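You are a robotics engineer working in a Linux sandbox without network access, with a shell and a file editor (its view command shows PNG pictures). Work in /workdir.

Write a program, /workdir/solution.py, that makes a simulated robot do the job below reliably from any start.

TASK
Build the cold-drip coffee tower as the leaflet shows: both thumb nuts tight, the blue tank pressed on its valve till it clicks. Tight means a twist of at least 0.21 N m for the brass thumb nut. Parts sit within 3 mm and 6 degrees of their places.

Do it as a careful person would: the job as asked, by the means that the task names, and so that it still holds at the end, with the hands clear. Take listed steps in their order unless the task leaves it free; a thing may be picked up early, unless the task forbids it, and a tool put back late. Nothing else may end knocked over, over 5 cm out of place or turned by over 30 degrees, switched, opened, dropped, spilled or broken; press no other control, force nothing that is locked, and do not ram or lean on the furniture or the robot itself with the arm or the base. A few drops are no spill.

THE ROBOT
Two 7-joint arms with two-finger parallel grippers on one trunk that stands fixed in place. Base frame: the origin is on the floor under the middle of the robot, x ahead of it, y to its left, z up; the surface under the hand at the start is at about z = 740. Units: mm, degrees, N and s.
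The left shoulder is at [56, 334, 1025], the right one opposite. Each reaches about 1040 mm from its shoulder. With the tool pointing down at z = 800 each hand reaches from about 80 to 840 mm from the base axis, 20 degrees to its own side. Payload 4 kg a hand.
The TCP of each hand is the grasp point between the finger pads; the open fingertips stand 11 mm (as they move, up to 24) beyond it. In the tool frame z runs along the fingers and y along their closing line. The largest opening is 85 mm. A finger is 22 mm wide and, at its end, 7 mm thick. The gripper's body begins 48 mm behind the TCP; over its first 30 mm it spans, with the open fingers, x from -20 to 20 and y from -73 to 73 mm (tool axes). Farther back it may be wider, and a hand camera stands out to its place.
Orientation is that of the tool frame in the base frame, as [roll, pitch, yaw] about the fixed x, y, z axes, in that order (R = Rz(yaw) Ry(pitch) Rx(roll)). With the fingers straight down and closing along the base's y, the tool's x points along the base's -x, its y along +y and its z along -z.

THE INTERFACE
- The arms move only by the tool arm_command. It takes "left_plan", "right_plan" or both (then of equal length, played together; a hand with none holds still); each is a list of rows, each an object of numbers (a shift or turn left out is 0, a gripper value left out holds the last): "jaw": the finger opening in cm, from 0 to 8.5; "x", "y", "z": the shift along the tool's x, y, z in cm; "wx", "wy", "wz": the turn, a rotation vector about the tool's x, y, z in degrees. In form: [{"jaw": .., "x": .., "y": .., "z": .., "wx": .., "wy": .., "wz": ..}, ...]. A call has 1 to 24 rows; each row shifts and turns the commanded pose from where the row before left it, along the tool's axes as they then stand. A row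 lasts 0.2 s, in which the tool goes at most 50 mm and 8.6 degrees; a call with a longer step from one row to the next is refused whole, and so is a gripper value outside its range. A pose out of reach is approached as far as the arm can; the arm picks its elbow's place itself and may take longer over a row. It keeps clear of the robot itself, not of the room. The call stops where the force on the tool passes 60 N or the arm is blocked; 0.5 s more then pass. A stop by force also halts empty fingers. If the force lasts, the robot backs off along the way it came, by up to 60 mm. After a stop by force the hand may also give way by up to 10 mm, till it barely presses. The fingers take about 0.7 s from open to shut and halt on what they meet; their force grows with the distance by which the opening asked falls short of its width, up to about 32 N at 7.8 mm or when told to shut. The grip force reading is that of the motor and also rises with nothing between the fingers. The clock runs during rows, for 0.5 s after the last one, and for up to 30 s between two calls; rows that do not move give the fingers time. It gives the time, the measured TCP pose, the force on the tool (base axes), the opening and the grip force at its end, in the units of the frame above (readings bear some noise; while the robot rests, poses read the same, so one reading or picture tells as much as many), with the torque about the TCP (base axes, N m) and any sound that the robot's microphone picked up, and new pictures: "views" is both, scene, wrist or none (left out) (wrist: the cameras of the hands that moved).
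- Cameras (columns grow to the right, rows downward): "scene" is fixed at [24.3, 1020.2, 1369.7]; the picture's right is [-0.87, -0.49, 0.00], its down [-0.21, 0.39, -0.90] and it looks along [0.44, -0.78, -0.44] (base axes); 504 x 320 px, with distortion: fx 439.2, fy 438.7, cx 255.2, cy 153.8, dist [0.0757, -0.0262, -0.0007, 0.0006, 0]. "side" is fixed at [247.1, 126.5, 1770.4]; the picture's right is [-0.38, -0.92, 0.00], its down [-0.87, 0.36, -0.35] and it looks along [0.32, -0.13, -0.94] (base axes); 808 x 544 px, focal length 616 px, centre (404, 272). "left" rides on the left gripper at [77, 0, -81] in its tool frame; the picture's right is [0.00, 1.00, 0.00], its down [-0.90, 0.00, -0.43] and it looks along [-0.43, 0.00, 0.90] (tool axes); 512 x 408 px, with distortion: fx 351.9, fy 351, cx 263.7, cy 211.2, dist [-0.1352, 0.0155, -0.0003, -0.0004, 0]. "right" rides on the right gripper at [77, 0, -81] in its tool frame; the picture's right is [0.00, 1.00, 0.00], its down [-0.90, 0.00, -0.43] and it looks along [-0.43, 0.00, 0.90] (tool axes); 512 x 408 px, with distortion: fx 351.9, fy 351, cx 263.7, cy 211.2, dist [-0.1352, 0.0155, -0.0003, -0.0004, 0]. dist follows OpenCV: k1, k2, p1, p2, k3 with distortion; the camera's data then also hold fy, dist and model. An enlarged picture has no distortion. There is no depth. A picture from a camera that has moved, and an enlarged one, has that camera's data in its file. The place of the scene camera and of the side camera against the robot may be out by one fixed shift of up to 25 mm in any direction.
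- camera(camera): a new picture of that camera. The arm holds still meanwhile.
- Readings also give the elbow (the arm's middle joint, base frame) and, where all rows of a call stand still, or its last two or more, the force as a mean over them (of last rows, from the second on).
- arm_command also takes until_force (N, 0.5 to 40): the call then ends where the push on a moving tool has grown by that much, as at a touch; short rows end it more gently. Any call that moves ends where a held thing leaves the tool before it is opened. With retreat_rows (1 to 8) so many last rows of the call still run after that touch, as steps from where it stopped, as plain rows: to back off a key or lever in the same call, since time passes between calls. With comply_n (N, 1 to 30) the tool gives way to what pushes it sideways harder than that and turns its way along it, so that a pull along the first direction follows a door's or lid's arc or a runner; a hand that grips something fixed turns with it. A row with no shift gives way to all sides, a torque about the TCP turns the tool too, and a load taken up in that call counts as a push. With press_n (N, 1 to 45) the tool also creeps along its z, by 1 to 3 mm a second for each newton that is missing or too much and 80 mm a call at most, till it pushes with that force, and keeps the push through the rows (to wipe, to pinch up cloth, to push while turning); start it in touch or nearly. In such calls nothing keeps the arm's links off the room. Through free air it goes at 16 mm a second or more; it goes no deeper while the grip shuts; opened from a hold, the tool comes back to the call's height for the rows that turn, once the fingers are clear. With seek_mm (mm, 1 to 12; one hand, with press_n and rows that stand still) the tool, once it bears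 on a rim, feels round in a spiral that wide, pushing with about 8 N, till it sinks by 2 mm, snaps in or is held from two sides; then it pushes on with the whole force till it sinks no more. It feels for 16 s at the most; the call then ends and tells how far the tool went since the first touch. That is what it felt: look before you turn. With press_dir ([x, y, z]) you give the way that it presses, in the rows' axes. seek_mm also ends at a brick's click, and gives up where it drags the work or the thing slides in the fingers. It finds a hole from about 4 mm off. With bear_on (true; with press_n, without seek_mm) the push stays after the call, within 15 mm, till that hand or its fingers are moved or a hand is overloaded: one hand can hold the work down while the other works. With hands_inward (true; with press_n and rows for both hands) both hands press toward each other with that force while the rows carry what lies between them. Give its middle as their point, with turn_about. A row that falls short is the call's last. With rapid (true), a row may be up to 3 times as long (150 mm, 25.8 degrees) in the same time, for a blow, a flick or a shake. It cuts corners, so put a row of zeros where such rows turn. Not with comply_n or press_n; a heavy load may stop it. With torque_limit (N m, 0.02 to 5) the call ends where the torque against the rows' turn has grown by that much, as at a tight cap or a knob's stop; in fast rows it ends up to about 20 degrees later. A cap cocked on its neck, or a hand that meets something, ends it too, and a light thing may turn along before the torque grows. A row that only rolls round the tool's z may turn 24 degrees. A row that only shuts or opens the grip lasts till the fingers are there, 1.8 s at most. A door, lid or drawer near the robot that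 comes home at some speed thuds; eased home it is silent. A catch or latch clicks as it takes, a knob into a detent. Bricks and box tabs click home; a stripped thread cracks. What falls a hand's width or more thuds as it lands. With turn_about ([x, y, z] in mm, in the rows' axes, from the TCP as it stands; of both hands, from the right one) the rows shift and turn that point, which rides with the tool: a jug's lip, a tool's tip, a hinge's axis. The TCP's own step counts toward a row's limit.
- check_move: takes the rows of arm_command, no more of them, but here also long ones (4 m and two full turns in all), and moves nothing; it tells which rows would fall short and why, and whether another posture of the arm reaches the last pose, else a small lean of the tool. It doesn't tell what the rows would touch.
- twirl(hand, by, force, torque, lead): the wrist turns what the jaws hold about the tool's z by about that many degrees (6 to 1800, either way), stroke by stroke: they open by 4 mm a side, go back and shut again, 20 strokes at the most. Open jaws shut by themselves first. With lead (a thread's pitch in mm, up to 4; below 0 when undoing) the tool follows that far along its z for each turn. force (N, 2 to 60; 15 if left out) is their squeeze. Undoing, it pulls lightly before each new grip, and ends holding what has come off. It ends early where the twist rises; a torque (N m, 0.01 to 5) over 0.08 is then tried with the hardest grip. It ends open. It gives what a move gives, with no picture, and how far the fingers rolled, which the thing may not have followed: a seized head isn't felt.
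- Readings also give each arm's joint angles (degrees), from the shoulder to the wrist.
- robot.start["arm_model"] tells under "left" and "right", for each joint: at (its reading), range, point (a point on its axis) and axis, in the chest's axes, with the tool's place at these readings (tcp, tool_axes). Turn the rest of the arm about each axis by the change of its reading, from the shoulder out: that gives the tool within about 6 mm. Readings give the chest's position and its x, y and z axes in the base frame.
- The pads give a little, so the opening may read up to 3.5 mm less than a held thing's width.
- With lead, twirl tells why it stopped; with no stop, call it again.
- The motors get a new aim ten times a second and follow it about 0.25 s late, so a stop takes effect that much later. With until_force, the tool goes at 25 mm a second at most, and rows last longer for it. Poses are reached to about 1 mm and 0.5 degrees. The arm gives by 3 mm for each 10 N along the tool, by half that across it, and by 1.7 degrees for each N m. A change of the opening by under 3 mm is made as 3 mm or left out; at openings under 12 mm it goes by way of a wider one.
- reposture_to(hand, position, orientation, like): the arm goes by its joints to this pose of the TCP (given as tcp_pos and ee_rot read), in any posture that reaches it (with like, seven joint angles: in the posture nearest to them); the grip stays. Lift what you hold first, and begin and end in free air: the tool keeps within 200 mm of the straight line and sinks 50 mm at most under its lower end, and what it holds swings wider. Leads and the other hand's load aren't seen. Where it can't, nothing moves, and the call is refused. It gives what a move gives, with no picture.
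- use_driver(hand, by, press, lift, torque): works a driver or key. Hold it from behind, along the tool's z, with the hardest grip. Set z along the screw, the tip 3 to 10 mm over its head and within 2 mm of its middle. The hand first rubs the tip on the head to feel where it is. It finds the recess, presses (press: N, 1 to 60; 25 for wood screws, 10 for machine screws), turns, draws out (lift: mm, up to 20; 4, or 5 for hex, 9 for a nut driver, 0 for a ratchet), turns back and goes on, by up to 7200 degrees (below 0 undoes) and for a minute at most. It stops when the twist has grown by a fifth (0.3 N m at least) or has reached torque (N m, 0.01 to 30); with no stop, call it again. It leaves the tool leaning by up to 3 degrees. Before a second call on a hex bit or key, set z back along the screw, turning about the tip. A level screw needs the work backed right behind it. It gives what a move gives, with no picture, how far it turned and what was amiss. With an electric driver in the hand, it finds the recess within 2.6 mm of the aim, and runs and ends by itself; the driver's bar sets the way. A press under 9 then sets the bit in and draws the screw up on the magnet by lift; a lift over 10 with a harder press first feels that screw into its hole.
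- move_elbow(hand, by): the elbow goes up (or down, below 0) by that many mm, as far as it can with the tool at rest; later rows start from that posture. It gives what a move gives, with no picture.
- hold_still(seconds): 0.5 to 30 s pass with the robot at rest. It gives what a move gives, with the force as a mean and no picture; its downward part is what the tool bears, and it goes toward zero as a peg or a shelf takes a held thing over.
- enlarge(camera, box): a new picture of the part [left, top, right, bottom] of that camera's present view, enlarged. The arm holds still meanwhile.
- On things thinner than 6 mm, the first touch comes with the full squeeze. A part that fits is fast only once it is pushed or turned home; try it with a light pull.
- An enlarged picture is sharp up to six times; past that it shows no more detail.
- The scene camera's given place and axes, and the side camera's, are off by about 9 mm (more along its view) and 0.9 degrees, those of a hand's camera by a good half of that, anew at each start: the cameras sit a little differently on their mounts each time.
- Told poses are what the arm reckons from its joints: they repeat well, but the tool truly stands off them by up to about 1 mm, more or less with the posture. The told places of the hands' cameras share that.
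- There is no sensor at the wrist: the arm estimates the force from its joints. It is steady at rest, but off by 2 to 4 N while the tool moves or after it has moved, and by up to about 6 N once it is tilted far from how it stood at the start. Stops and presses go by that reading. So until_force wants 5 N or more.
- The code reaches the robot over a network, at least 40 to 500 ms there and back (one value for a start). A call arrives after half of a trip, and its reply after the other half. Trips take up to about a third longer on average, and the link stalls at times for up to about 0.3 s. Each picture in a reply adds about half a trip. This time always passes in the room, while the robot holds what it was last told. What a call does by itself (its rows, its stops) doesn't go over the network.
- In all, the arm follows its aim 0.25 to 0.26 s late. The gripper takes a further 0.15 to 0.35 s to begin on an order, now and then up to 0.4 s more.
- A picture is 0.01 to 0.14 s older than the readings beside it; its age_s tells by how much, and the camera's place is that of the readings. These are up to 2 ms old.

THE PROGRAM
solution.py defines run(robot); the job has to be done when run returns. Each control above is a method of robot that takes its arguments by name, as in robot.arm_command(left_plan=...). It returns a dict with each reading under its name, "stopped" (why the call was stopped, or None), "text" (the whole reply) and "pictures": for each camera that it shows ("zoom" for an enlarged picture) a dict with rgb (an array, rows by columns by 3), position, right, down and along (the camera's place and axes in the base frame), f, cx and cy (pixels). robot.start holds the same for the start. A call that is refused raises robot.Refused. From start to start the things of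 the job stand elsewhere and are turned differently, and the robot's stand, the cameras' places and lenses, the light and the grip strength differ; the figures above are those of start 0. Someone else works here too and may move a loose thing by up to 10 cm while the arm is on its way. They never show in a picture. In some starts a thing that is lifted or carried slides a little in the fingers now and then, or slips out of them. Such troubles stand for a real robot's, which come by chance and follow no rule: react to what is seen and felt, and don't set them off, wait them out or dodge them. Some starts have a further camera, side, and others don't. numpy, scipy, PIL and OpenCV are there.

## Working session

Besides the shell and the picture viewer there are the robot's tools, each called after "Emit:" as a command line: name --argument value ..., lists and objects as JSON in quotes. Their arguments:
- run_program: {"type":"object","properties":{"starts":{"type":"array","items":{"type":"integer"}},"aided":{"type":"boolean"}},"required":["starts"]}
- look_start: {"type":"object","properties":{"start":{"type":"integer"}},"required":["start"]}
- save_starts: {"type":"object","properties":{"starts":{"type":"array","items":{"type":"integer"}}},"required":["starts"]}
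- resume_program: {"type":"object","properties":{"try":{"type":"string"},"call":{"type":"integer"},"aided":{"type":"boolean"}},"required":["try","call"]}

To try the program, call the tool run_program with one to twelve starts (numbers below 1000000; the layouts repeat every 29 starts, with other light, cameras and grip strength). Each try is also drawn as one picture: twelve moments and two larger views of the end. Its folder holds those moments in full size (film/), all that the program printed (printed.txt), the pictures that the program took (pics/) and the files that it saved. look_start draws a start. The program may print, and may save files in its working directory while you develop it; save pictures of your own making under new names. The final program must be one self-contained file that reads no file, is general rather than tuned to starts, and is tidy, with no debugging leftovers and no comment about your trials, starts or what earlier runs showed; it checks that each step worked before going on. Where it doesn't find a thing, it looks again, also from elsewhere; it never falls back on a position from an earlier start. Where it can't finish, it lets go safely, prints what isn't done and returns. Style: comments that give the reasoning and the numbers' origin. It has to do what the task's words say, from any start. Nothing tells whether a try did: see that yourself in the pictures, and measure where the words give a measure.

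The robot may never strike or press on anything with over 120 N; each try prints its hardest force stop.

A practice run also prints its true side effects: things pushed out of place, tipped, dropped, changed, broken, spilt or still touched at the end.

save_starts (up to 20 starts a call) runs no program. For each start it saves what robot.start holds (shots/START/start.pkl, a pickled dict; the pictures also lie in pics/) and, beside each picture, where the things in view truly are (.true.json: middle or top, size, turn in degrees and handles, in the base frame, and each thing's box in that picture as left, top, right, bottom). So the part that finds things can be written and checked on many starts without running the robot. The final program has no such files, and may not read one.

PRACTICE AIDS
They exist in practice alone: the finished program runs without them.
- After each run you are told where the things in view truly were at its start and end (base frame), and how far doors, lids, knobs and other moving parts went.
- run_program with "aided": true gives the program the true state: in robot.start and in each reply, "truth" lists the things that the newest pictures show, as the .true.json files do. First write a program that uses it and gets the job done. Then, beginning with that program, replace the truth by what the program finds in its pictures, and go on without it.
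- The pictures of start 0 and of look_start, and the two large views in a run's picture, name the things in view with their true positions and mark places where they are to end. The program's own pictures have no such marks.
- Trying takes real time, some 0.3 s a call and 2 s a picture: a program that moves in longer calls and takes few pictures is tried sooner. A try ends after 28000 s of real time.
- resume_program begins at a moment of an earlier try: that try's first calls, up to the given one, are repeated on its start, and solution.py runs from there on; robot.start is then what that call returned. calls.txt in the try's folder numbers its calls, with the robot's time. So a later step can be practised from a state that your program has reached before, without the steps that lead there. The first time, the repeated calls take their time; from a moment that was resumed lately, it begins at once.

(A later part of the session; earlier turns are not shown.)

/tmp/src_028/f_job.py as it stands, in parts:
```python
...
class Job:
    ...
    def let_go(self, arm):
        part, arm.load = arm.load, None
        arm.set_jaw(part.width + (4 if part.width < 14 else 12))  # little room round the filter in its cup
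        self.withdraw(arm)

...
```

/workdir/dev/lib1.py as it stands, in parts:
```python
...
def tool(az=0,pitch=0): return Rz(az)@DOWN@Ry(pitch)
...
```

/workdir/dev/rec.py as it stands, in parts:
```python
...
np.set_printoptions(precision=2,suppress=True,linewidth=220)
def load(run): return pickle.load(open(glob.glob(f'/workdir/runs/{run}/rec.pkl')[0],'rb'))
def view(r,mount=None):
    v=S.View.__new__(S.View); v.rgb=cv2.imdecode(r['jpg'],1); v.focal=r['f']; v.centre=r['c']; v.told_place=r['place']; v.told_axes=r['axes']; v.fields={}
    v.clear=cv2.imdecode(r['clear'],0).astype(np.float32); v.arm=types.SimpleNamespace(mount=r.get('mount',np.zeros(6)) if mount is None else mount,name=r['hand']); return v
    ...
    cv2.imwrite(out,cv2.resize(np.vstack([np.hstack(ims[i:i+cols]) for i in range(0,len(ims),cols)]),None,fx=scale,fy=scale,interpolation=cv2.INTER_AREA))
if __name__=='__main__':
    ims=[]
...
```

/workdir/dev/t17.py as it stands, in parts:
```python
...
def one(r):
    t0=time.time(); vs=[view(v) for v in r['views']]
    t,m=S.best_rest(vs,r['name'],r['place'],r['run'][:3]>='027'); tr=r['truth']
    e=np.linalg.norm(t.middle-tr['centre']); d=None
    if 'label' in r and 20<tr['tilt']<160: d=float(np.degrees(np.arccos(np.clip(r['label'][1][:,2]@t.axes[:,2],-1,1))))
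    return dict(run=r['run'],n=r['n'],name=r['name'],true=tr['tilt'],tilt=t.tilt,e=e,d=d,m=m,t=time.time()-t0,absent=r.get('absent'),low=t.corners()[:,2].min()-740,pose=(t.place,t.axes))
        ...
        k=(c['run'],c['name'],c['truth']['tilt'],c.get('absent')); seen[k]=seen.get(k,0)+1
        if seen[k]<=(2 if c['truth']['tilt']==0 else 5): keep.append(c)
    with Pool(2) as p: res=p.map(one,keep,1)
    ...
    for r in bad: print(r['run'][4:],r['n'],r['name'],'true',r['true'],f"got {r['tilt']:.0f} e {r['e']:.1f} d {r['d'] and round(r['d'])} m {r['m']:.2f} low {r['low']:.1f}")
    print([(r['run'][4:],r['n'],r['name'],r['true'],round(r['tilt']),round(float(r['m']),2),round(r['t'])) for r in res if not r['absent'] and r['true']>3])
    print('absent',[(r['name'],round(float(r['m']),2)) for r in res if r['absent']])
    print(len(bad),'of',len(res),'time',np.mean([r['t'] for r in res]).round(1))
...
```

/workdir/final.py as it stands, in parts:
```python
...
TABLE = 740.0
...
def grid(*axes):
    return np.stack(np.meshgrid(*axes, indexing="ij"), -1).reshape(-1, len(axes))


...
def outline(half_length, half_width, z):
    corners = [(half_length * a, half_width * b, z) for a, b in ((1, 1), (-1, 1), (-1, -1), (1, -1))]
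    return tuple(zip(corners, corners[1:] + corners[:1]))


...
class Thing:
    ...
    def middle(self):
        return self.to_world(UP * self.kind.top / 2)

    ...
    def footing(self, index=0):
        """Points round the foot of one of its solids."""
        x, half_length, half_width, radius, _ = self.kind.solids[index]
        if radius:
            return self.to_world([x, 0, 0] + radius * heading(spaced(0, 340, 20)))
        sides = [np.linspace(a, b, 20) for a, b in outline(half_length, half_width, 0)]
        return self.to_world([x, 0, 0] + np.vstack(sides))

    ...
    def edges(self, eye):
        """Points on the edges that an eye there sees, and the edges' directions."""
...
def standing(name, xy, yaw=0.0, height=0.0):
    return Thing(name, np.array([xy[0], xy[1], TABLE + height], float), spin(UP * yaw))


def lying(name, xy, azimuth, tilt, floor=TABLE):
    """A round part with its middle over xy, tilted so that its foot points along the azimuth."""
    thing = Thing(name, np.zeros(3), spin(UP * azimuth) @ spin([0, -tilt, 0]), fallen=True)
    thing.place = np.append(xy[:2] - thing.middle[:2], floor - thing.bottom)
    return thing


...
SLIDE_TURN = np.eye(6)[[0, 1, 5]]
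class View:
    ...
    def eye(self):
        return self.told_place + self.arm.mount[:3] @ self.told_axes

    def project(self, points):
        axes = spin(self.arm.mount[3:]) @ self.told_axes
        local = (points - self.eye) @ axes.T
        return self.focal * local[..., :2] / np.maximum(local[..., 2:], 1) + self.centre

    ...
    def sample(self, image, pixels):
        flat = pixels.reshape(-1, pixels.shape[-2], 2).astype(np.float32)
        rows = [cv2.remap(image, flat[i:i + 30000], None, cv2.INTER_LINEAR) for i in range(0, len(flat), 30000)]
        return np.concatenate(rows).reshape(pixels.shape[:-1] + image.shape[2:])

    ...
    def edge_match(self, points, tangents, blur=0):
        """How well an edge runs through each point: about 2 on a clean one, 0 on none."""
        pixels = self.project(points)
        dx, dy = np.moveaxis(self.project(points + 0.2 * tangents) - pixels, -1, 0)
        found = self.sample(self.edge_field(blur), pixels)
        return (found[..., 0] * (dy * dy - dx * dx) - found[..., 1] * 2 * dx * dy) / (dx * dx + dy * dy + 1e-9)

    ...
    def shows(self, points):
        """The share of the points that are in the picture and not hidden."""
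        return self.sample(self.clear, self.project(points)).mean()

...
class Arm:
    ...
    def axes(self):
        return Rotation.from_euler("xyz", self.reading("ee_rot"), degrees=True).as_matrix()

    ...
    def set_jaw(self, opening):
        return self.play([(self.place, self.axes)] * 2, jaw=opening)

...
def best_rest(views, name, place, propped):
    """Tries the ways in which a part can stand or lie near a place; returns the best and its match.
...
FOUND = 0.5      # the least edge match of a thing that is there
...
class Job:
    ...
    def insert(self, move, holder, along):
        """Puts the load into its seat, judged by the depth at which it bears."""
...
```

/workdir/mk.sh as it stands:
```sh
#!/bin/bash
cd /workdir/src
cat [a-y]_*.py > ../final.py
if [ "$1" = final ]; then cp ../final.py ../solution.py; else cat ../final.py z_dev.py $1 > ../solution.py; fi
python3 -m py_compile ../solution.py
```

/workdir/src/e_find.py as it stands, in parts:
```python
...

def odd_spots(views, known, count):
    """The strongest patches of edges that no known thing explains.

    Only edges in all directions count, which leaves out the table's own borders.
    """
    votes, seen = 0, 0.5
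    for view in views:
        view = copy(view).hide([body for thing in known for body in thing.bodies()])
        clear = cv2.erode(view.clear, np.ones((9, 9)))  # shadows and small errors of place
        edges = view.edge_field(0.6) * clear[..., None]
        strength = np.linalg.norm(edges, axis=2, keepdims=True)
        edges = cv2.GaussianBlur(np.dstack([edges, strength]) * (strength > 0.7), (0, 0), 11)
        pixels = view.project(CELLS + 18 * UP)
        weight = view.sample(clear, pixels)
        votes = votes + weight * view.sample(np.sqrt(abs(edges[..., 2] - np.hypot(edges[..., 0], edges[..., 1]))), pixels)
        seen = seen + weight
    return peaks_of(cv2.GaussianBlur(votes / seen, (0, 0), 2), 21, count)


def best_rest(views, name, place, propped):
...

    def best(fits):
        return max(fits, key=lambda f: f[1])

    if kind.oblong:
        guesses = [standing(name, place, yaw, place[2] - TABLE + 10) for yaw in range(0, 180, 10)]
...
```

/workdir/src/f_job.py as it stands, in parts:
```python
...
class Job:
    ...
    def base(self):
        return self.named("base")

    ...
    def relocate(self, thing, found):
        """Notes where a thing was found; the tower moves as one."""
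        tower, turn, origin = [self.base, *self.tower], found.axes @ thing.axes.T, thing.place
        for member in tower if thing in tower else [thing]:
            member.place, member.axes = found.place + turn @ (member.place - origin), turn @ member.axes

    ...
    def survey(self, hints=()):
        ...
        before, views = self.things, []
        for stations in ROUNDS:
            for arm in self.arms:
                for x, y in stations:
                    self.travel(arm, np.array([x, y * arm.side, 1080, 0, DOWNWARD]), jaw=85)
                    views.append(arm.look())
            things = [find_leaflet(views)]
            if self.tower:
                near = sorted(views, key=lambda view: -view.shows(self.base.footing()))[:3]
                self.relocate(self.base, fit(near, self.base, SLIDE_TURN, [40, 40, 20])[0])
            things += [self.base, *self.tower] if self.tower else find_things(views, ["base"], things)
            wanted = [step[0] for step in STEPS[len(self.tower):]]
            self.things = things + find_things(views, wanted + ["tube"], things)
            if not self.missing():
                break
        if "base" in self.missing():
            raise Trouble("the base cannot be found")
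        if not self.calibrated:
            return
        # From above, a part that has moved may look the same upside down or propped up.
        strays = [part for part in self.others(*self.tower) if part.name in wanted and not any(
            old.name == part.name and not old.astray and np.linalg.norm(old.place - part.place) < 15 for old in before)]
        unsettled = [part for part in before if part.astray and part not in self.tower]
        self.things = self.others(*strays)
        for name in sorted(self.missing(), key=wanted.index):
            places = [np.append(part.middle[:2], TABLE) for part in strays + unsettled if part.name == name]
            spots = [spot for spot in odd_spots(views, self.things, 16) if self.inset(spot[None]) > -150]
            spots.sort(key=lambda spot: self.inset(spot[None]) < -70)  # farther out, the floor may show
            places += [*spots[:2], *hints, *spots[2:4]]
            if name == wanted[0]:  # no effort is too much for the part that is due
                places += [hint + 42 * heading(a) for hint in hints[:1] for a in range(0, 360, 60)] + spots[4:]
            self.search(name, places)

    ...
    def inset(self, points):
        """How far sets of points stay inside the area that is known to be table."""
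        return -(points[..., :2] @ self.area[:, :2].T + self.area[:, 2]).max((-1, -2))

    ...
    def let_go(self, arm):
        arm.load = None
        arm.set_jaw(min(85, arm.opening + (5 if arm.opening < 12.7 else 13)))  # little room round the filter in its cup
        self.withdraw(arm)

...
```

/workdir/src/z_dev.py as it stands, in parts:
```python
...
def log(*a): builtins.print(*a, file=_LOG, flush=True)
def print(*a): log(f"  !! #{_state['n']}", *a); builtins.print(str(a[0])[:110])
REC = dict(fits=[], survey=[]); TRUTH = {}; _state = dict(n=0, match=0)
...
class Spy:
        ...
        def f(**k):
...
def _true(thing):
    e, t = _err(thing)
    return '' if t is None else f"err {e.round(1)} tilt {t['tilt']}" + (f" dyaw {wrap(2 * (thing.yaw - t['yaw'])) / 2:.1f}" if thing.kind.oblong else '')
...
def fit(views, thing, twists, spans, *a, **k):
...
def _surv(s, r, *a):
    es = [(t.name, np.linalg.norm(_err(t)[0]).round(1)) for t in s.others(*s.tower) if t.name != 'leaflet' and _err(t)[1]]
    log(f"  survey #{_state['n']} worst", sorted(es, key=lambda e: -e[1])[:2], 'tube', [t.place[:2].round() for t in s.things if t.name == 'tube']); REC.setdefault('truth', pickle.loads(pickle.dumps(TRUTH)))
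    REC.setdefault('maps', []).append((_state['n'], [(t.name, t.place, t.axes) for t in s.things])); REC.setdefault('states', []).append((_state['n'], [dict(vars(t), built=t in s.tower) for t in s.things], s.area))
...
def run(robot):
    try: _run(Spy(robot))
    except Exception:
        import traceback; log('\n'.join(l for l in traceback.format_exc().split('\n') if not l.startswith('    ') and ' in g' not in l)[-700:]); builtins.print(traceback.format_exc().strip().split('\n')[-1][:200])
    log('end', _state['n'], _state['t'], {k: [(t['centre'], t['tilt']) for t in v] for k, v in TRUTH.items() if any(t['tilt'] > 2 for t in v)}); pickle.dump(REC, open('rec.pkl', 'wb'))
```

```bash
cd /workdir; for s in 44 36 45; do grep -B4 -m1 "filter is not where" runs/029_start$s/log.txt | cut -c1-200; done; python3 - <<'E'
import sys; sys.path.insert(0,'dev')
from rec import *
for s in (44,36,45,33):
    R=load(f'029_start{s}'); print(s,[(r['n'],r['who'][1],r['opening'],round(float(r['match']),2)) for r in R['fits'] if r['name']=='filter' and 'insert' in r['who']][:4])
E
```

```text
    #274 fit cup insert m=1.77 d=[-1.7 -1.8  0. ] err [ 0.1 -0.4  0. ] tilt 0
    #276 hold filter m=1.21/1.10 d=[0. 0. 0.] a=[0. 0. 0.] err [-1.1 -1.1 -0.5] tilt 0
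  #282 lower short 0.1 lateral [ 0.4 -0.4] F [-3.3, -5.0, 9.0]
    #285 fit filter insert m=0.21 d=[-0.5 -3.4  0. ] err [ -0.4  -3.9 -33.5] tilt 0
  !! #285 Looking again: the filter is not where it should be.
    #291 hold filter m=1.09/1.01 d=[0. 0. 0.] a=[0. 0. 0.] err [ 0.7 -1.1  1.1] tilt 0
    #300 settle left [-0.56  0.03 -0.1 ]
  #302 lower short 0.1 lateral [-0.2 -0.2] F [-0.7, -0.5, 9.5]
    #305 fit filter insert m=0.13 d=[ 0.5 -0.6  0. ] err [  1.8  -1.8 -33.5] tilt 0
  !! #305 Looking again: the filter is not where it should be.
    #417 hold filter m=1.34/0.96 d=[ 1.4 -1.5 -0.6] a=[ 0. -1. -0.] err [ 1.4 -1.7  1.8] tilt 0
      #423 arm_command ['stopped in row 24 (left hand): touch'] F [0.4, -0.5, -1.2] [-0.05, 0.04, 0.01] [411.4, -12.1, 902.6] 12.9 
  #423 lower short 1.1 lateral [-0.4 -0.6] F [0.4, -0.5, -1.2]
    #426 fit filter insert m=0.25 d=[0.2 0.3 0. ] err [  1.8  -1.8 -31.5] tilt 0
  !! #426 Looking again: the filter is not where it should be.
44 [(276, 'hover', 12.7, 1.21), (285, 'insert', 25.1, 0.21)]
36 [(291, 'hover', 12.9, 1.09), (305, 'insert', 25.4, 0.13)]
45 [(417, 'hover', 12.9, 0.91), (417, 'hover', 12.9, 0.32), (417, 'hover', 12.9, 1.34), (426, 'insert', 25.7, 0.25)]
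33 [(487, 'hover', 12.8, 1.09), (487, 'hover', 12.8, 0.55), (487, 'hover', 12.8, 1.4), (499, 'insert', 25.2, 0.15)]
```

```bash
cd /workdir; python3 - <<'E'
p='src/f_job.py'; s=open(p).read()
def rep(a,b,n=1):
    global s
    assert s.count(a)==n,(a,s.count(a)); s=s.replace(a,b)
rep('''        arm.load = None
        arm.set_jaw(min(85, arm.opening + (5 if arm.opening < 12.7 else 13)))  # little room round the filter in its cup
''','''        part, arm.load = arm.load, None
        arm.set_jaw(min(85, arm.opening + (4.5 if part.name == "filter" else 13)))  # wider would wedge in the cup
''')
rep('''                near = sorted(views, key=lambda view: -view.shows(self.base.footing()))[:3]
                self.relocate(self.base, fit(near, self.base, SLIDE_TURN, [40, 40, 20])[0])
''','''                self.relocate(self.base, find_tower(views, self.base))
''')
rep('''            spots = [spot for spot in odd_spots(views, self.things, 16) if self.inset(spot[None]) > -150]
            spots.sort(key=lambda spot: self.inset(spot[None]) < -70)  # farther out, the floor may show
''','''            # Outside the known area the floor may show; the table's edge is nearest in front.
            spots = [spot for spot in odd_spots(views, self.things, 16) if self.inset(spot[None]) > (-150 if spot[0] > 450 else -60)]
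            spots.sort(key=lambda spot: self.inset(spot[None]) < -60)
''')
rep('''            places = [np.append(part.middle[:2], TABLE) for part in strays + unsettled if part.name == name]
''','''            places = [np.append(part.middle[:2], TABLE if part.bottom < TABLE + 35 else part.bottom)
                      for part in strays + unsettled if part.name == name]
''')
rep("for hint in hints[:1] for a in range(0, 360, 60)] + spots[4:]","for hint in hints[:1] if hint[2] == TABLE for a in range(0, 360, 60)]\n                places += spots[4:8]")
open(p,'w').write(s)
p='src/e_find.py'; s=open(p).read()
rep('''def odd_spots(''','''def find_tower(views, base):
    """The base of a tower that may have been pushed aside; its ring is hidden, so it is found by its outline."""
    def near(shift):
        guess = replace(base, place=base.place + shift)
        found, match = fit(sorted(views, key=lambda view: -view.shows(guess.footing()))[:3], guess, SLIDE_TURN, [40, 40, 20])
        return match - np.linalg.norm(found.place - base.place) / 500, found

    return max(map(near, grid([-70, 0, 70], [-70, 0, 70], [0])), key=lambda sighting: sighting[0])[1]


def odd_spots(''')
open(p,'w').write(s)
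p='src/z_dev.py'; s=open(p).read()
rep('''builtins.print(str(a[0])[:110])''','''builtins.print(str(a[0])[:70]) if not str(a[0]).startswith('Looking') else 0; _abort(str(a[0]))
def _abort(text):
    if text.startswith('Starting afresh') and globals().get('ABORT'): raise KeyboardInterrupt''')
rep("    except Exception:\n        import traceback","    except KeyboardInterrupt: pass\n    except Exception:\n        import traceback")
rep("REC.setdefault('truth', pickle","log('  base', _true(s.base)); REC.setdefault('truth', pickle")
open(p,'w').write(s)
E
echo "ABORT = True" >> dev/x_drop.py
cat > dev/lg.sh <<'E'
#!/bin/bash
# short digest of the logs of a run; misses of a search are only counted
for d in /workdir/runs/$1*; do echo "#### $(basename $d)"; grep -E "!!|dragged|inspect|== DROP|SHUNT|TRUTH|tilt [1-9][0-9]*->|Error|^end|False|leant|seek moved|blocked|passed its limit" $d/log.txt | grep -v "!!.*The tower stands" | sed 's/the [a-z]* arm stopped on its way\( up\)\?: stopped in row [0-9]* ([a-z ]*): the held thing left the tool.*/SLIP/; /on its way\( up\)\?: the held thing left/d; s/Looking again: //; s/ arm_command//; s/ F \[[^]]*\] \[[^]]*\]//; s/ time: .*//; s/\.0\b//g; s/\. / /g; s/\.\]/]/g; s/  */ /g; s/ 740\]/]/; s/ [0-9]*s m=/ m=/; s/inspect/ins/; s/ low -\?0\(\.[0-9]\)\? / /' | awk '/ ins .* m=0\.[0-4]/{k++; next} {if(k){printf " (%d misses)\n",k; k=0} print}' | uniq -f2 | cut -c1-${2:-130} | head -${3:-45}; done
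E
./mk.sh ../dev/x_drop.py; cat > dev/t20.py <<'E'
from rec import *
import time
for run in ('028_start44','029_start44','029_start36'):
    R=load(run); sv=R['survey']
    for n,things in R['maps'][2:4]:
        vs=[r for r in sv if n-90<r['n']<=n][-8:]
        b=[S.Thing(*t) for t in things if t[0]=='base'][0]; tr=vs[-1]['truth']['base'][0]
        for off in ([0,0,0],[60,-70,0]):
            t=time.time(); f=S.find_tower([view(r) for r in vs],S.replace(b,place=b.place+off)); print(run,n,(f.middle-tr['centre']).round(1),round(f.yaw-tr['yaw'],1),round(time.time()-t))
E
cd dev; OMP_NUM_THREADS=1 timeout 500 python3 t20.py
```

```text
029_start44 185 [ 1. -0.  0.] -0.7 5
029_start44 185 [ 1. -0.  0.] -0.7 4Traceback (most recent call last):
  File "/workdir/dev/t20.py", line 7, in <module>
    b=[S.Thing(*t) for t in things if t[0]=='base'][0]; tr=vs[-1]['truth']['base'][0]
                                                           ~~^^^^
IndexError: list index out of range
```

```bash
cd /workdir/dev; cat > t20.py <<'E'
from rec import *
for run,at in (('028_start44',400),('029_start44',340),('028_start42',360),('028_start43',200)):
    R=load(run); sv=R['survey']; i=max(k for k in range(len(sv)) if sv[k]['n']<=at and (k==0 or sv[k]['n']-sv[k-1]['n']>12)); vs=sv[i:i+8]
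    tr=vs[-1]['truth']['base'][0]
    for off,dy in (([0,0],0),([60,-70],10),([-25,20],-15)):
        f=S.find_tower([view(r) for r in vs],S.standing('base',np.add(tr['centre'][:2],off),tr['yaw']+dy)); print(run,vs[0]['n'],(f.middle-tr['centre']).round(1),round(f.yaw-tr['yaw'],1),end=' | ')
    print()
E
OMP_NUM_THREADS=1 timeout 500 python3 t20.py
```

```text
028_start44 354 [-0.7  1.1  0. ] 0.4 | 028_start44 354 [-0.5  1.2  0. ] 0.5 | 028_start44 354 [-0.6  1.3  0. ] 0.3 | 
029_start44 290 [ 0.9 -0.2  0. ] -0.8 | 029_start44 290 [ 0.7 -0.3  0. ] -0.6 | 029_start44 290 [ 0.4 -0.1  0. ] 0.0 | 
028_start42 341 [-0.4  0.4  0. ] 0.5 | 028_start42 341 [-0.5  0.3  0. ] 0.5 | 028_start42 341 [-0.9 -0.7  0. ] 0.3 | 
028_start43 150 [ 0.  -0.2  0. ] 0.4 | 028_start43 150 [ 0.1 -0.1  0. ] 0.5 | 028_start43 150 [-0.  -0.3  0. ] 0.4 | 
```

Emit:
run_program --starts '[44,36,45]' --aided true

```text
start 44: the program ran to its end; ended at 2275 s after 1058 calls; force stops 0; side effects: none; picture: runs/030_start44/film.png
truly, at the start (base frame, mm): tower base middle [595.0, -107.0, 849.0], turned 85.0 degrees; clear carafe middle [739.0, -46.0, 770.0], turned -82.0 degrees; black funnel middle [443.0, 114.0, 748.0], turned 114.0 degrees; dark shelf board middle [594.0, 128.0, 746.0], turned -94.0 degrees; amber grounds cup middle [712.0, 64.0, 767.0], turned -84.0 degrees; mesh filter middle [521.0, 95.0, 761.0], turned 93.0 degrees; white drip spreader middle [742.0, 205.0, 747.0], turned 164.0 degrees; pale shelf board middle [455.0, -148.0, 746.0], turned 77.0 degrees; steel drip valve middle [750.0, -411.0, 761.0], turned -159.0 degrees; wooden tank lid middle [524.0, -319.0, 752.0], turned -135.0 degrees; brass thumb nut middle [708.0, -206.0, 747.0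], turned -73.0 degrees; brass thumb nut middle [667.0, -435.0, 747.0], turned -98.0 degrees; blue water tank middle [538.0, -525.0, 773.0], turned 156.0 degrees
truly, at the end (base frame, mm): tower base middle [595.0, -107.0, 849.0], turned 85.0 degrees; clear carafe middle [596.0, -108.0, 792.0], turned -42.0 degrees; black funnel middle [596.0, -108.0, 822.0], turned 125.0 degrees; dark shelf board middle [595.0, -108.0, 858.0], turned 85.0 degrees; amber grounds cup middle [596.0, -108.0, 869.0], turned 87.0 degrees; mesh filter middle [596.0, -109.0, 866.0], turned -3.0 degrees; white drip spreader middle [595.0, -109.0, 896.0], turned 113.0 degrees; pale shelf board middle [595.0, -107.0, 942.0], turned 85.0 degrees; steel drip valve middle [596.0, -107.0, 947.0], turned -108.0 degrees; wooden tank lid middle [596.0, -107.0, 1023.0], turned -102.0 degrees; brass thumb nut middle [589.0, -177.0, 955.0], turned -90.0 degrees; brass thumb nut middle [601.0, -38.0, 955.0], turned -98.0 degrees; blue water tank middle [596.0, -107.0, 985.0], turned 175.0 degrees
The tower stands, with both nuts tight and the tank clicked home.

start 36: the program ran to its end; ended at 2021 s after 898 calls; force stops 0; side effects: none; picture: runs/030_start36/film.png
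truly, at the start (base frame, mm): tower base middle [472.0, -130.0, 849.0], turned 3.0 degrees; clear carafe middle [571.0, -12.0, 770.0], turned -58.0 degrees; black funnel middle [468.0, 105.0, 748.0], turned -19.0 degrees; dark shelf board middle [712.0, -62.0, 746.0], turned 57.0 degrees; amber grounds cup middle [617.0, 88.0, 767.0], turned -118.0 degrees; mesh filter middle [469.0, 215.0, 761.0], turned -2.0 degrees; white drip spreader middle [498.0, 307.0, 747.0], turned -144.0 degrees; pale shelf board middle [500.0, -336.0, 746.0], turned 83.0 degrees; steel drip valve middle [713.0, -341.0, 761.0], turned -86.0 degrees; wooden tank lid middle [575.0, -521.0, 752.0], turned 107.0 degrees; brass thumb nut middle [375.0, -246.0, 747.0], turned -1.0 degrees; brass thumb nut middle [387.0, -308.0, 747.0], turned -94.0 degrees; blue water tank middle [632.0, -242.0, 773.0], turned 70.0 degrees
truly, at the end (base frame, mm): tower base middle [472.0, -128.0, 849.0], turned 3.0 degrees; clear carafe middle [472.0, -129.0, 792.0], turned -83.0 degrees; black funnel middle [473.0, -129.0, 822.0], turned -23.0 degrees; dark shelf board middle [472.0, -128.0, 858.0], turned 3.0 degrees; amber grounds cup middle [471.0, -128.0, 869.0], turned -115.0 degrees; mesh filter middle [470.0, -127.0, 866.0], turned 179.0 degrees; white drip spreader middle [471.0, -128.0, 896.0], turned -144.0 degrees; pale shelf board middle [471.0, -129.0, 942.0], turned -177.0 degrees; steel drip valve middle [471.0, -128.0, 947.0], turned -53.0 degrees; wooden tank lid middle [472.0, -127.0, 1023.0], turned 160.0 degrees; brass thumb nut middle [402.0, -132.0, 955.0], turned 1.0 degrees; brass thumb nut middle [542.0, -125.0, 955.0], turned -78.0 degrees; blue water tank middle [471.0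, -128.0, 985.0], turned 88.0 degrees
The tower stands, with both nuts tight and the tank clicked home.

start 45: the program ran to its end; ended at 2043 s after 886 calls; force stops 0; side effects: none; picture: runs/030_start45/film.png
truly, at the start (base frame, mm): tower base middle [412.0, -13.0, 849.0], turned 103.0 degrees; clear carafe middle [426.0, 211.0, 770.0], turned 149.0 degrees; black funnel middle [569.0, 443.0, 748.0], turned -15.0 degrees; dark shelf board middle [527.0, 237.0, 746.0], turned -84.0 degrees; amber grounds cup middle [632.0, 239.0, 767.0], turned -108.0 degrees; mesh filter middle [757.0, 452.0, 761.0], turned -90.0 degrees; white drip spreader middle [822.0, 275.0, 747.0], turned 61.0 degrees; pale shelf board middle [546.0, -93.0, 746.0], turned 97.0 degrees; steel drip valve middle [521.0, -335.0, 761.0], turned 13.0 degrees; wooden tank lid middle [638.0, 74.0, 752.0], turned 103.0 degrees; brass thumb nut middle [674.0, -130.0, 747.0], turned 73.0 degrees; brass thumb nut middle [594.0, -301.0, 747.0], turned 150.0 degrees; blue water tank middle [543.0, 85.0, 773.0], turned -22.0 degrees
truly, at the end (base frame, mm): tower base middle [412.0, -13.0, 849.0], turned 103.0 degrees; clear carafe middle [413.0, -12.0, 792.0], turned 146.0 degrees; black funnel middle [413.0, -13.0, 822.0], turned -40.0 degrees; dark shelf board middle [413.0, -14.0, 858.0], turned -77.0 degrees; amber grounds cup middle [414.0, -14.0, 869.0], turned -124.0 degrees; mesh filter middle [414.0, -15.0, 866.0], turned -152.0 degrees; white drip spreader middle [414.0, -14.0, 896.0], turned 41.0 degrees; pale shelf board middle [412.0, -14.0, 942.0], turned 103.0 degrees; steel drip valve middle [412.0, -13.0, 947.0], turned 49.0 degrees;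 wooden tank lid middle [412.0, -13.0, 1023.0], turned 98.0 degrees; brass thumb nut middle [396.0, 55.0, 955.0], turned -164.0 degrees; brass thumb nut middle [429.0, -81.0, 955.0], turned 144.0 degrees; blue water tank middle [412.0, -13.0, 985.0], turned -23.0 degrees
The tower stands, with both nuts tight and the tank clicked home.
```

```bash
cd /workdir; dev/lg.sh 030
```

```text
#### 030_start36
== DROP carafe #93 row 3 at [571 -11 68]
 #118 ins carafe at [566 -9] m=1.47 tilt 0 err [-0.3 1 0.1] tilt 0
 !! #154 the funnel is not where it should be.
 #184 ins funnel at [505 67] m=2.30 tilt 0 err [ 0.8 -0.9 0.2] tilt 0
== DROP funnel #201 row 4 at [503 66 80]
 #232 ins funnel at [504 66] m=2.07 tilt 0 err [ 0.7 -1.3 0.1] tilt 0
== DROP dark board #274 row 0 at [711 -60 128]
 #301 ins dark board at [712 -60] m=2.16 tilt 1 err [-0.6 0.4 -0.4] tilt 0 dyaw 0.2
== DROP filter #383 row 4 at [469 214 81]
 #436 ins filter at [432 244] m=1.11 tilt 109 err [-0.8 -0.6 -0.4] tilt 107
 TRUTH odd {'filter': [([425, 249, 752], 107)]}
 plan filter at [440 236] right pitch -4 az 141->120 cost 12.1 RELAY [490 83] tilt 109->107
 #475 ins filter at [480 100] m=1.08 tilt 108 err [ 0.6 -0.5 -0.5] tilt 107
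 plan filter at [492 81] right pitch -44 az 120->-30 cost 19.9 RELAY [476 102] tilt 108->12
 #510 ins filter at [480 100] m=1.18 tilt 0 err [ 0.6 -0.6 0 ] tilt 0
== DROP spreader #558 row 3 at [498 306 68]
 #586 ins spreader at [499 308] m=2.05 tilt 0 err [ 0.4 -0.7 0.6] tilt 0
== DROP pale board #642 row 5 at [ 499 -335 80]
 #669 ins pale board at [ 498 -332] m=2.54 tilt 0 err [ 0.1 0.2 -0.2] tilt 0 dyaw -0
end 898 2021.1 {}
#### 030_start44
== DROP carafe #93 row 4 at [738 -46 80]
 #118 ins carafe at [742 -39] m=1.32 tilt 0 low 1.1 err [-0.3 -0.7 1.2] tilt 0
 !! #150 the funnel is not where it should be.
 #182 ins funnel at [496 38] m=2.13 tilt 0 err [2 0.3 0.3] tilt 0
== DROP dark board #233 row 3 at [592 127 68]
 #262 ins dark board at [596 129] m=2.22 tilt 0 err [ 1.9 1.4 -0 ] tilt 0 dyaw 0.1
== DROP cup #309 row 3 at [683 26 179]
 #364 ins cup at [688 88] m=1.25 tilt 75 err [1.5 0.7 0.9] tilt 76
 TRUTH odd {'cup': [([685, 88, 767], 76)]}
 plan cup at [690 63] left pitch -44 az 98->-60 cost 10.7 RELAY [680 80] tilt 75->0
 #397 ins cup at [680 80] m=1.53 tilt 0 err [1.2 1.6 0.4] tilt 0
== DROP filter #434 row 3 at [520 94 68]
 (1 misses)
 #470 ins filter at [504 32] m=0.84 tilt 109 err [ 1.6 -0.5 0 ] tilt 107
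 TRUTH odd {'filter': [([495, 25, 752], 107)]}
 plan filter at [504 43] left pitch -36 az 249->-150 cost 21.4 RELAY [484 82] tilt 109->12
 #505 ins filter at [480 80] m=1.12 tilt 1 err [0.9 1.5 0.4] tilt 0
== DROP spreader #552 row 0 at [728 163 79]
 #577 ins spreader at [741 196] m=1.93 tilt 0 err [1.2 1.6 1.2] tilt 0
== DROP pale board #628 row 0 at [ 454 -148 130]
 #656 ins pale board at [ 455 -147] m=2.16 tilt 0 err [-0.9 -0.9 -0.4] tilt 0 dyaw -0.4
== DROP valve #841 row 0 at [ 734 -366 81]
 #870 ins valve at [ 742 -391] m=1.17 tilt 1 err [ 0.3 -0.8 0.2] tilt 0
== DROP tank #918 row 2 at [ 537 -525 57]
 #943 ins tank at [ 536 -524] m=1.46 tilt 0 err [-0.3 -0.2 0.3] tilt 0
== DROP lid #995 row 4 at [ 524 -319 80]
 #1023 ins lid at [ 526 -320] m=1.23 tilt 0 err [ 0.3 -0.6 0.5] tilt 0
end 1058 2275.3 {}
#### 030_start45
 #91 ins tank at [515 91] m=1.71 tilt 180 err [ 0.4 -0.8 -0.1] tilt 0
== DROP dark board #165 row 0 at [525 224 117]
 #192 ins dark board at [528 238] m=2.34 tilt 0 err [ 0.8 -0.3 -0.5] tilt 0 dyaw 0.3
 #201 ins tank at [515 91] m=1.70 tilt 0 err [ 0.3 -0.6 -0.4] tilt 0
== DROP spreader #311 row 0 at [812 257 120]
 #336 ins spreader at [824 269] m=2.23 tilt 1 err [ 0.6 -1.5 0.5] tilt 0
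== DROP pale board #383 row 2 at [548 -94 57]
 #411 ins pale board at [547 -92] m=2.65 tilt 0 err [-0.1 0.1 -0.4] tilt 0 dyaw 0.2
== DROP nut #462 row 0 at [638 -96 80]
 #489 ins nut at [ 663 -118] m=1.61 tilt 0 err [-0.4 -0.2 0.3] tilt 0
== DROP nut #503 row 4 at [ 662 -118 80]
 #556 ins nut at [ 648 -116] m=1.07 tilt 90 err [-0.3 -0 0.2] tilt 90
 TRUTH odd {'nut': [([648, -114, 754], 90)]}
 plan nut at [ 654 -116] right pitch 4 az -20->90 cost 13.3 RELAY [ 600 -113] tilt 90->90
 #593 ins nut at [ 600 -120] m=1.13 tilt 90 err [-0.9 0.4 -0 ] tilt 90
 plan nut at [ 600 -115] right pitch 52 az 90->90 cost 13.5 RELAY [ 580 -100] tilt 90->0
 #627 ins nut at [ 580 -100] m=1.60 tilt 0 err [0.1 0.3 0.3] tilt 0
== DROP lid #834 row 0 at [634 70 126]
 #861 ins lid at [638 75] m=1.65 tilt 0 err [ 1.2 -0.9 -0.3] tilt 0
end 886 2042.7 {}
```

```bash
cd /workdir/dev; cat > t21.py <<'E'
from rec import *
import os
from multiprocessing import Pool
def ev(vs,t):
    ms=[];ws=[]
    for v in vs:
        p,d=t.edges(v.eye); ms.append(v.edge_match(p,d,0.6)); ws.append(v.sample(v.clear,v.project(p)))
    m,w=np.concatenate(ms),np.concatenate(ws); return m.sum()/w.sum(),[(m-c*w).sum() for c in (0.3,0.5)]
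def one(a):
    run,r=a; vs=[view(v) for v in r['views']]; t,m=S.best_rest(vs,r['name'],r['place'],False)
    if m<0.7: return None
    u=S.lying(r['name'],t.middle,t.yaw+180,180-t.tilt,t.bottom)
    tw=np.vstack([np.eye(6)[:3],np.c_[np.zeros((2,3)),u.axes.T[:2]]])
    for _ in range(2): u,_m=S.fit(vs,u,tw,[1.5]*3+[5,5])
    a,b=ev(vs,t),ev(vs,u)
    return f"{run} {r['n']} {r['name']} true {r['truth']['tilt']} got {t.tilt:.0f} mean {a[0]:.2f}/{b[0]:.2f} sum.3 {a[1][0]:.0f}/{b[1][0]:.0f} sum.5 {a[1][1]:.0f}/{b[1][1]:.0f}"
if __name__=='__main__':
    cs=[]
    for d in sorted(glob.glob('/workdir/runs/0[23]*')):
        run=os.path.basename(d)
        if run<'021' or not os.path.exists(d+'/rec.pkl'): continue
        k={}
        for r in load(run).get('inspect',[]):
            if r['name'] in sys.argv[1:] and r['truth'] and np.linalg.norm(np.array(r['truth']['centre'])[:2]-r['place'][:2])<25 and r['truth']['tilt'] in (0,90,180,179):
                key=r['name'],r['truth']['tilt']; k[key]=k.get(key,0)+1
                if k[key]<=2: cs.append((run,r))
    with Pool(2) as p:
        for o in p.imap(one,cs):
            if o: print(o)
E
OMP_NUM_THREADS=1 timeout 550 python3 t21.py tank carafe; cat t18.py; python3 t18.py fit 030_start45:91
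```

```text
021_start0 554 tank true 90 got 91 mean 1.27/1.24 sum.3 290/284 sum.5 230/224
021_start0 591 tank true 0 got 0 mean 1.76/1.51 sum.3 499/364 sum.5 431/304
021_start0 631 tank true 90 got 89 mean 1.53/1.44 sum.3 401/373 sum.5 336/308
021_start0 669 tank true 179 got 180 mean 1.92/1.39 sum.3 500/381 sum.5 438/311
022_start40 710 tank true 90 got 90 mean 1.71/1.52 sum.3 346/336 sum.5 297/281
022_start40 745 tank true 90 got 90 mean 1.77/1.61 sum.3 379/373 sum.5 328/316
022_start40 941 tank true 0 got 0 mean 1.79/1.56 sum.3 576/417 sum.5 499/351
022_start40 1299 carafe true 90 got 90 mean 1.31/0.61 sum.3 663/206 sum.5 532/72
022_start40 1337 carafe true 180 got 180 mean 1.42/1.00 sum.3 674/425 sum.5 554/304
022_start40 1371 carafe true 90 got 90 mean 1.59/0.72 sum.3 868/278 sum.5 734/144
022_start40 1403 carafe true 0 got 0 mean 1.43/0.90 sum.3 692/374 sum.5 570/249
022_start7 367 tank true 90 got 89 mean 1.43/1.43 sum.3 382/380 sum.5 314/313
022_start7 469 tank true 0 got 0 mean 1.71/1.62 sum.3 585/457 sum.5 502/388
022_start7 506 tank true 90 got 88 mean 1.21/1.21 sum.3 304/303 sum.5 237/236
022_start7 545 tank true 180 got 180 mean 1.82/1.30 sum.3 534/426 sum.5 463/341
022_start7 605 tank true 0 got 0 mean 1.69/1.60 sum.3 589/454 sum.5 504/384
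022_start7 1250 carafe true 90 got 90 mean 1.68/0.64 sum.3 792/219 sum.5 677/91
022_start7 1282 carafe true 90 got 90 mean 1.64/0.66 sum.3 765/228 sum.5 651/101
022_start7 1408 carafe true 0 got 0 mean 1.39/1.02 sum.3 667/490 sum.5 545/354
024_start0 112 carafe true 0 got 0 mean 1.45/0.89 sum.3 454/239 sum.5 375/158
024_start35 560 tank true 0 got 0 mean 1.87/1.69 sum.3 662/480 sum.5 578/411
024_start35 635 tank true 0 got 0 mean 1.63/1.46 sum.3 565/400 sum.5 480/331
025_start37 124 carafe true 0 got 0 mean 1.44/0.90 sum.3 856/456 sum.5 705/304
025_start38 144 carafe true 0 got 0 mean 1.30/0.82 sum.3 756/392 sum.5 605/240
025_start41 186 carafe true 0 got 0 mean 1.49/0.94 sum.3 870/475 sum.5 724/328
027_start33 128 carafe true 0 got 0 mean 1.33/0.89 sum.3 737/419 sum.5 595/276
028_start42 118 carafe true 0 got 0 mean 1.38/0.92 sum.3 792/462 sum.5 645/313
029_start33 152 carafe true 90 got 90 mean 1.03/0.60 sum.3 503/206 sum.5 366/68
029_start33 190 carafe true 90 got 90 mean 1.34/0.61 sum.3 686/206 sum.5 555/74
029_start33 227 carafe true 0 got 0 mean 1.29/0.92 sum.3 751/470 sum.5 600/317
029_start36 113 carafe true 0 got 0 mean 1.70/1.04 sum.3 1018/546 sum.5 873/398
029_start45 91 tank true 0 got 0 mean 1.60/1.59 sum.3 643/535 sum.5 544/452
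029_start45 160 carafe true 90 got 90 mean 1.57/0.78 sum.3 884/326 sum.5 745/189
029_start45 203 carafe true 0 got 0 mean 1.48/1.06 sum.3 889/578 sum.5 738/426
030_start36 118 carafe true 0 got 0 mean 1.44/1.01 sum.3 858/543 sum.5 707/390
030_start44 118 carafe true 0 got 0 mean 1.30/0.94 sum.3 670/438 sum.5 535/302
030_start44 943 tank true 0 got 0 mean 1.39/1.32 sum.3 543/424 sum.5 444/341
030_start45 91 tank true 0 got 180 mean 1.65/1.64 sum.3 559/665 sum.5 476/566
030_start45 201 tank true 0 got 0 mean 1.64/1.62 sum.3 664/549 sum.5 565/466
from rec import *
import sys
res={(r['run'],r['n']):r for r in pickle.load(open('/tmp/t17.pkl','rb'))}
ims=[]; over=sys.argv[1]
for a in sys.argv[2:]:
    run,ns=a.split(':'); R=load(run); run=glob.glob('/workdir/runs/'+run)[0].split('/')[-1]
    for r in R['inspect']:
        if str(r['n']) not in ns.split(','): continue
        t=S.Thing(r['name'],*(r['label'][:2] if over=='label' else res[run,r['n']]['pose']),True)
        for v in r['views']:
            v=view(v); u=v.project(t.middle); h=int(v.focal/np.linalg.norm(v.eye-t.middle)*(max(t.kind.radius,t.kind.top/2)+12))
            im=cv2.resize(cv2.getRectSubPix(v.rgb[...,::-1].copy(),(2*h,2*h),tuple(map(float,u))),(300,300),interpolation=cv2.INTER_CUBIC)
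            if over!='none':
                for p in v.project(t.edges(v.eye)[0]): cv2.circle(im,tuple(((p-u)*150/h*8+150*8).round().astype(int)),8,(0,255,0),-1,cv2.LINE_AA,3)
            cv2.putText(im,f"{r['n']} {r['truth']['tilt']}",(4,16),0,0.5,(0,0,255),1); ims.append(im)
sheet(ims,6,1)Traceback (most recent call last):
  File "/workdir/dev/t18.py", line 9, in <module>
    t=S.Thing(r['name'],*(r['label'][:2] if over=='label' else res[run,r['n']]['pose']),True)
                                                               ~~~^^^^^^^^^^^^
KeyError: ('030_start45', 91)
```

View /workdir/pics/a.png

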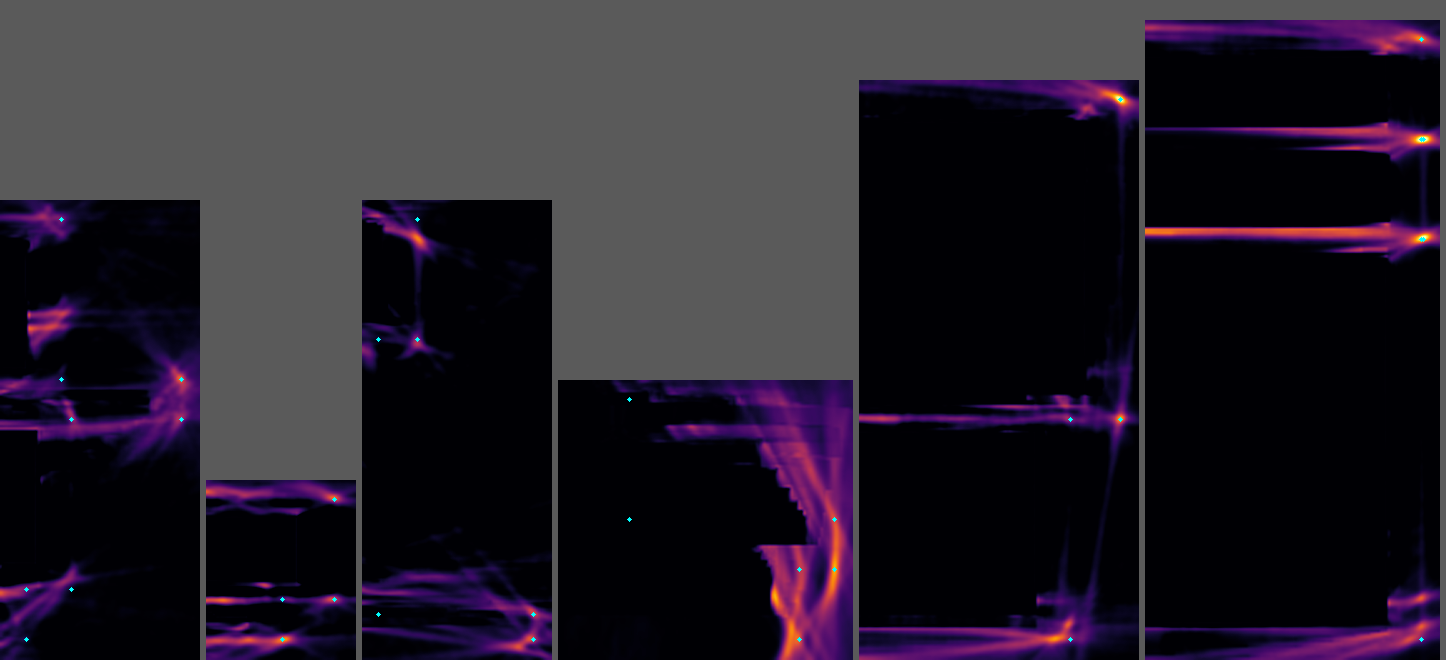

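```bash
cd /workdir; python3 - <<'E'
p='src/e_find.py'; s=open(p).read()
def rep(a,b,n=1):
    global s
    assert s.count(a)==n,(a,s.count(a)); s=s.replace(a,b)
rep('''    def best(fits):
        return max(fits, key=lambda f: f[1])
''','''    def best(fits):
        """The fit that explains most: a tank fits as well upside down, but leaves its inner rim unexplained."""
        return max(fits, key=lambda f: (f[1] - FOUND) * sum(len(f[0].edges(view.eye)[0]) for view in views))
''')
open(p,'w').write(s)
p='dev/t17.py'; s=open(p).read()
rep("r['run'][:3]>='027')","r['run']=='027_start36')")
rep("    print([(r['run'][4:]","    if names: print([(r['run'][4:]")
rep("    print('absent',[(r['name'],round(float(r['m']),2)) for r in res if r['absent']])","    print('absent',sorted([(round(float(r['m']),2),r['name']) for r in res if r['absent']])[-5:])")
rep("seen[k]<=(2 if c['truth']['tilt']==0 else 5)","seen[k]<=(1 if c['truth']['tilt']==0 or c.get('absent') else 4) and not (c['run'][:3]=='029' and c['name']=='filter')")
open(p,'w').write(s)
E
./mk.sh ../dev/x_drop.py; cd dev; (FROM=021 OMP_NUM_THREADS=1 timeout 2400 nice python3 t17.py > /tmp/t17.out 2>&1 &)
```

```text
(no output)
```

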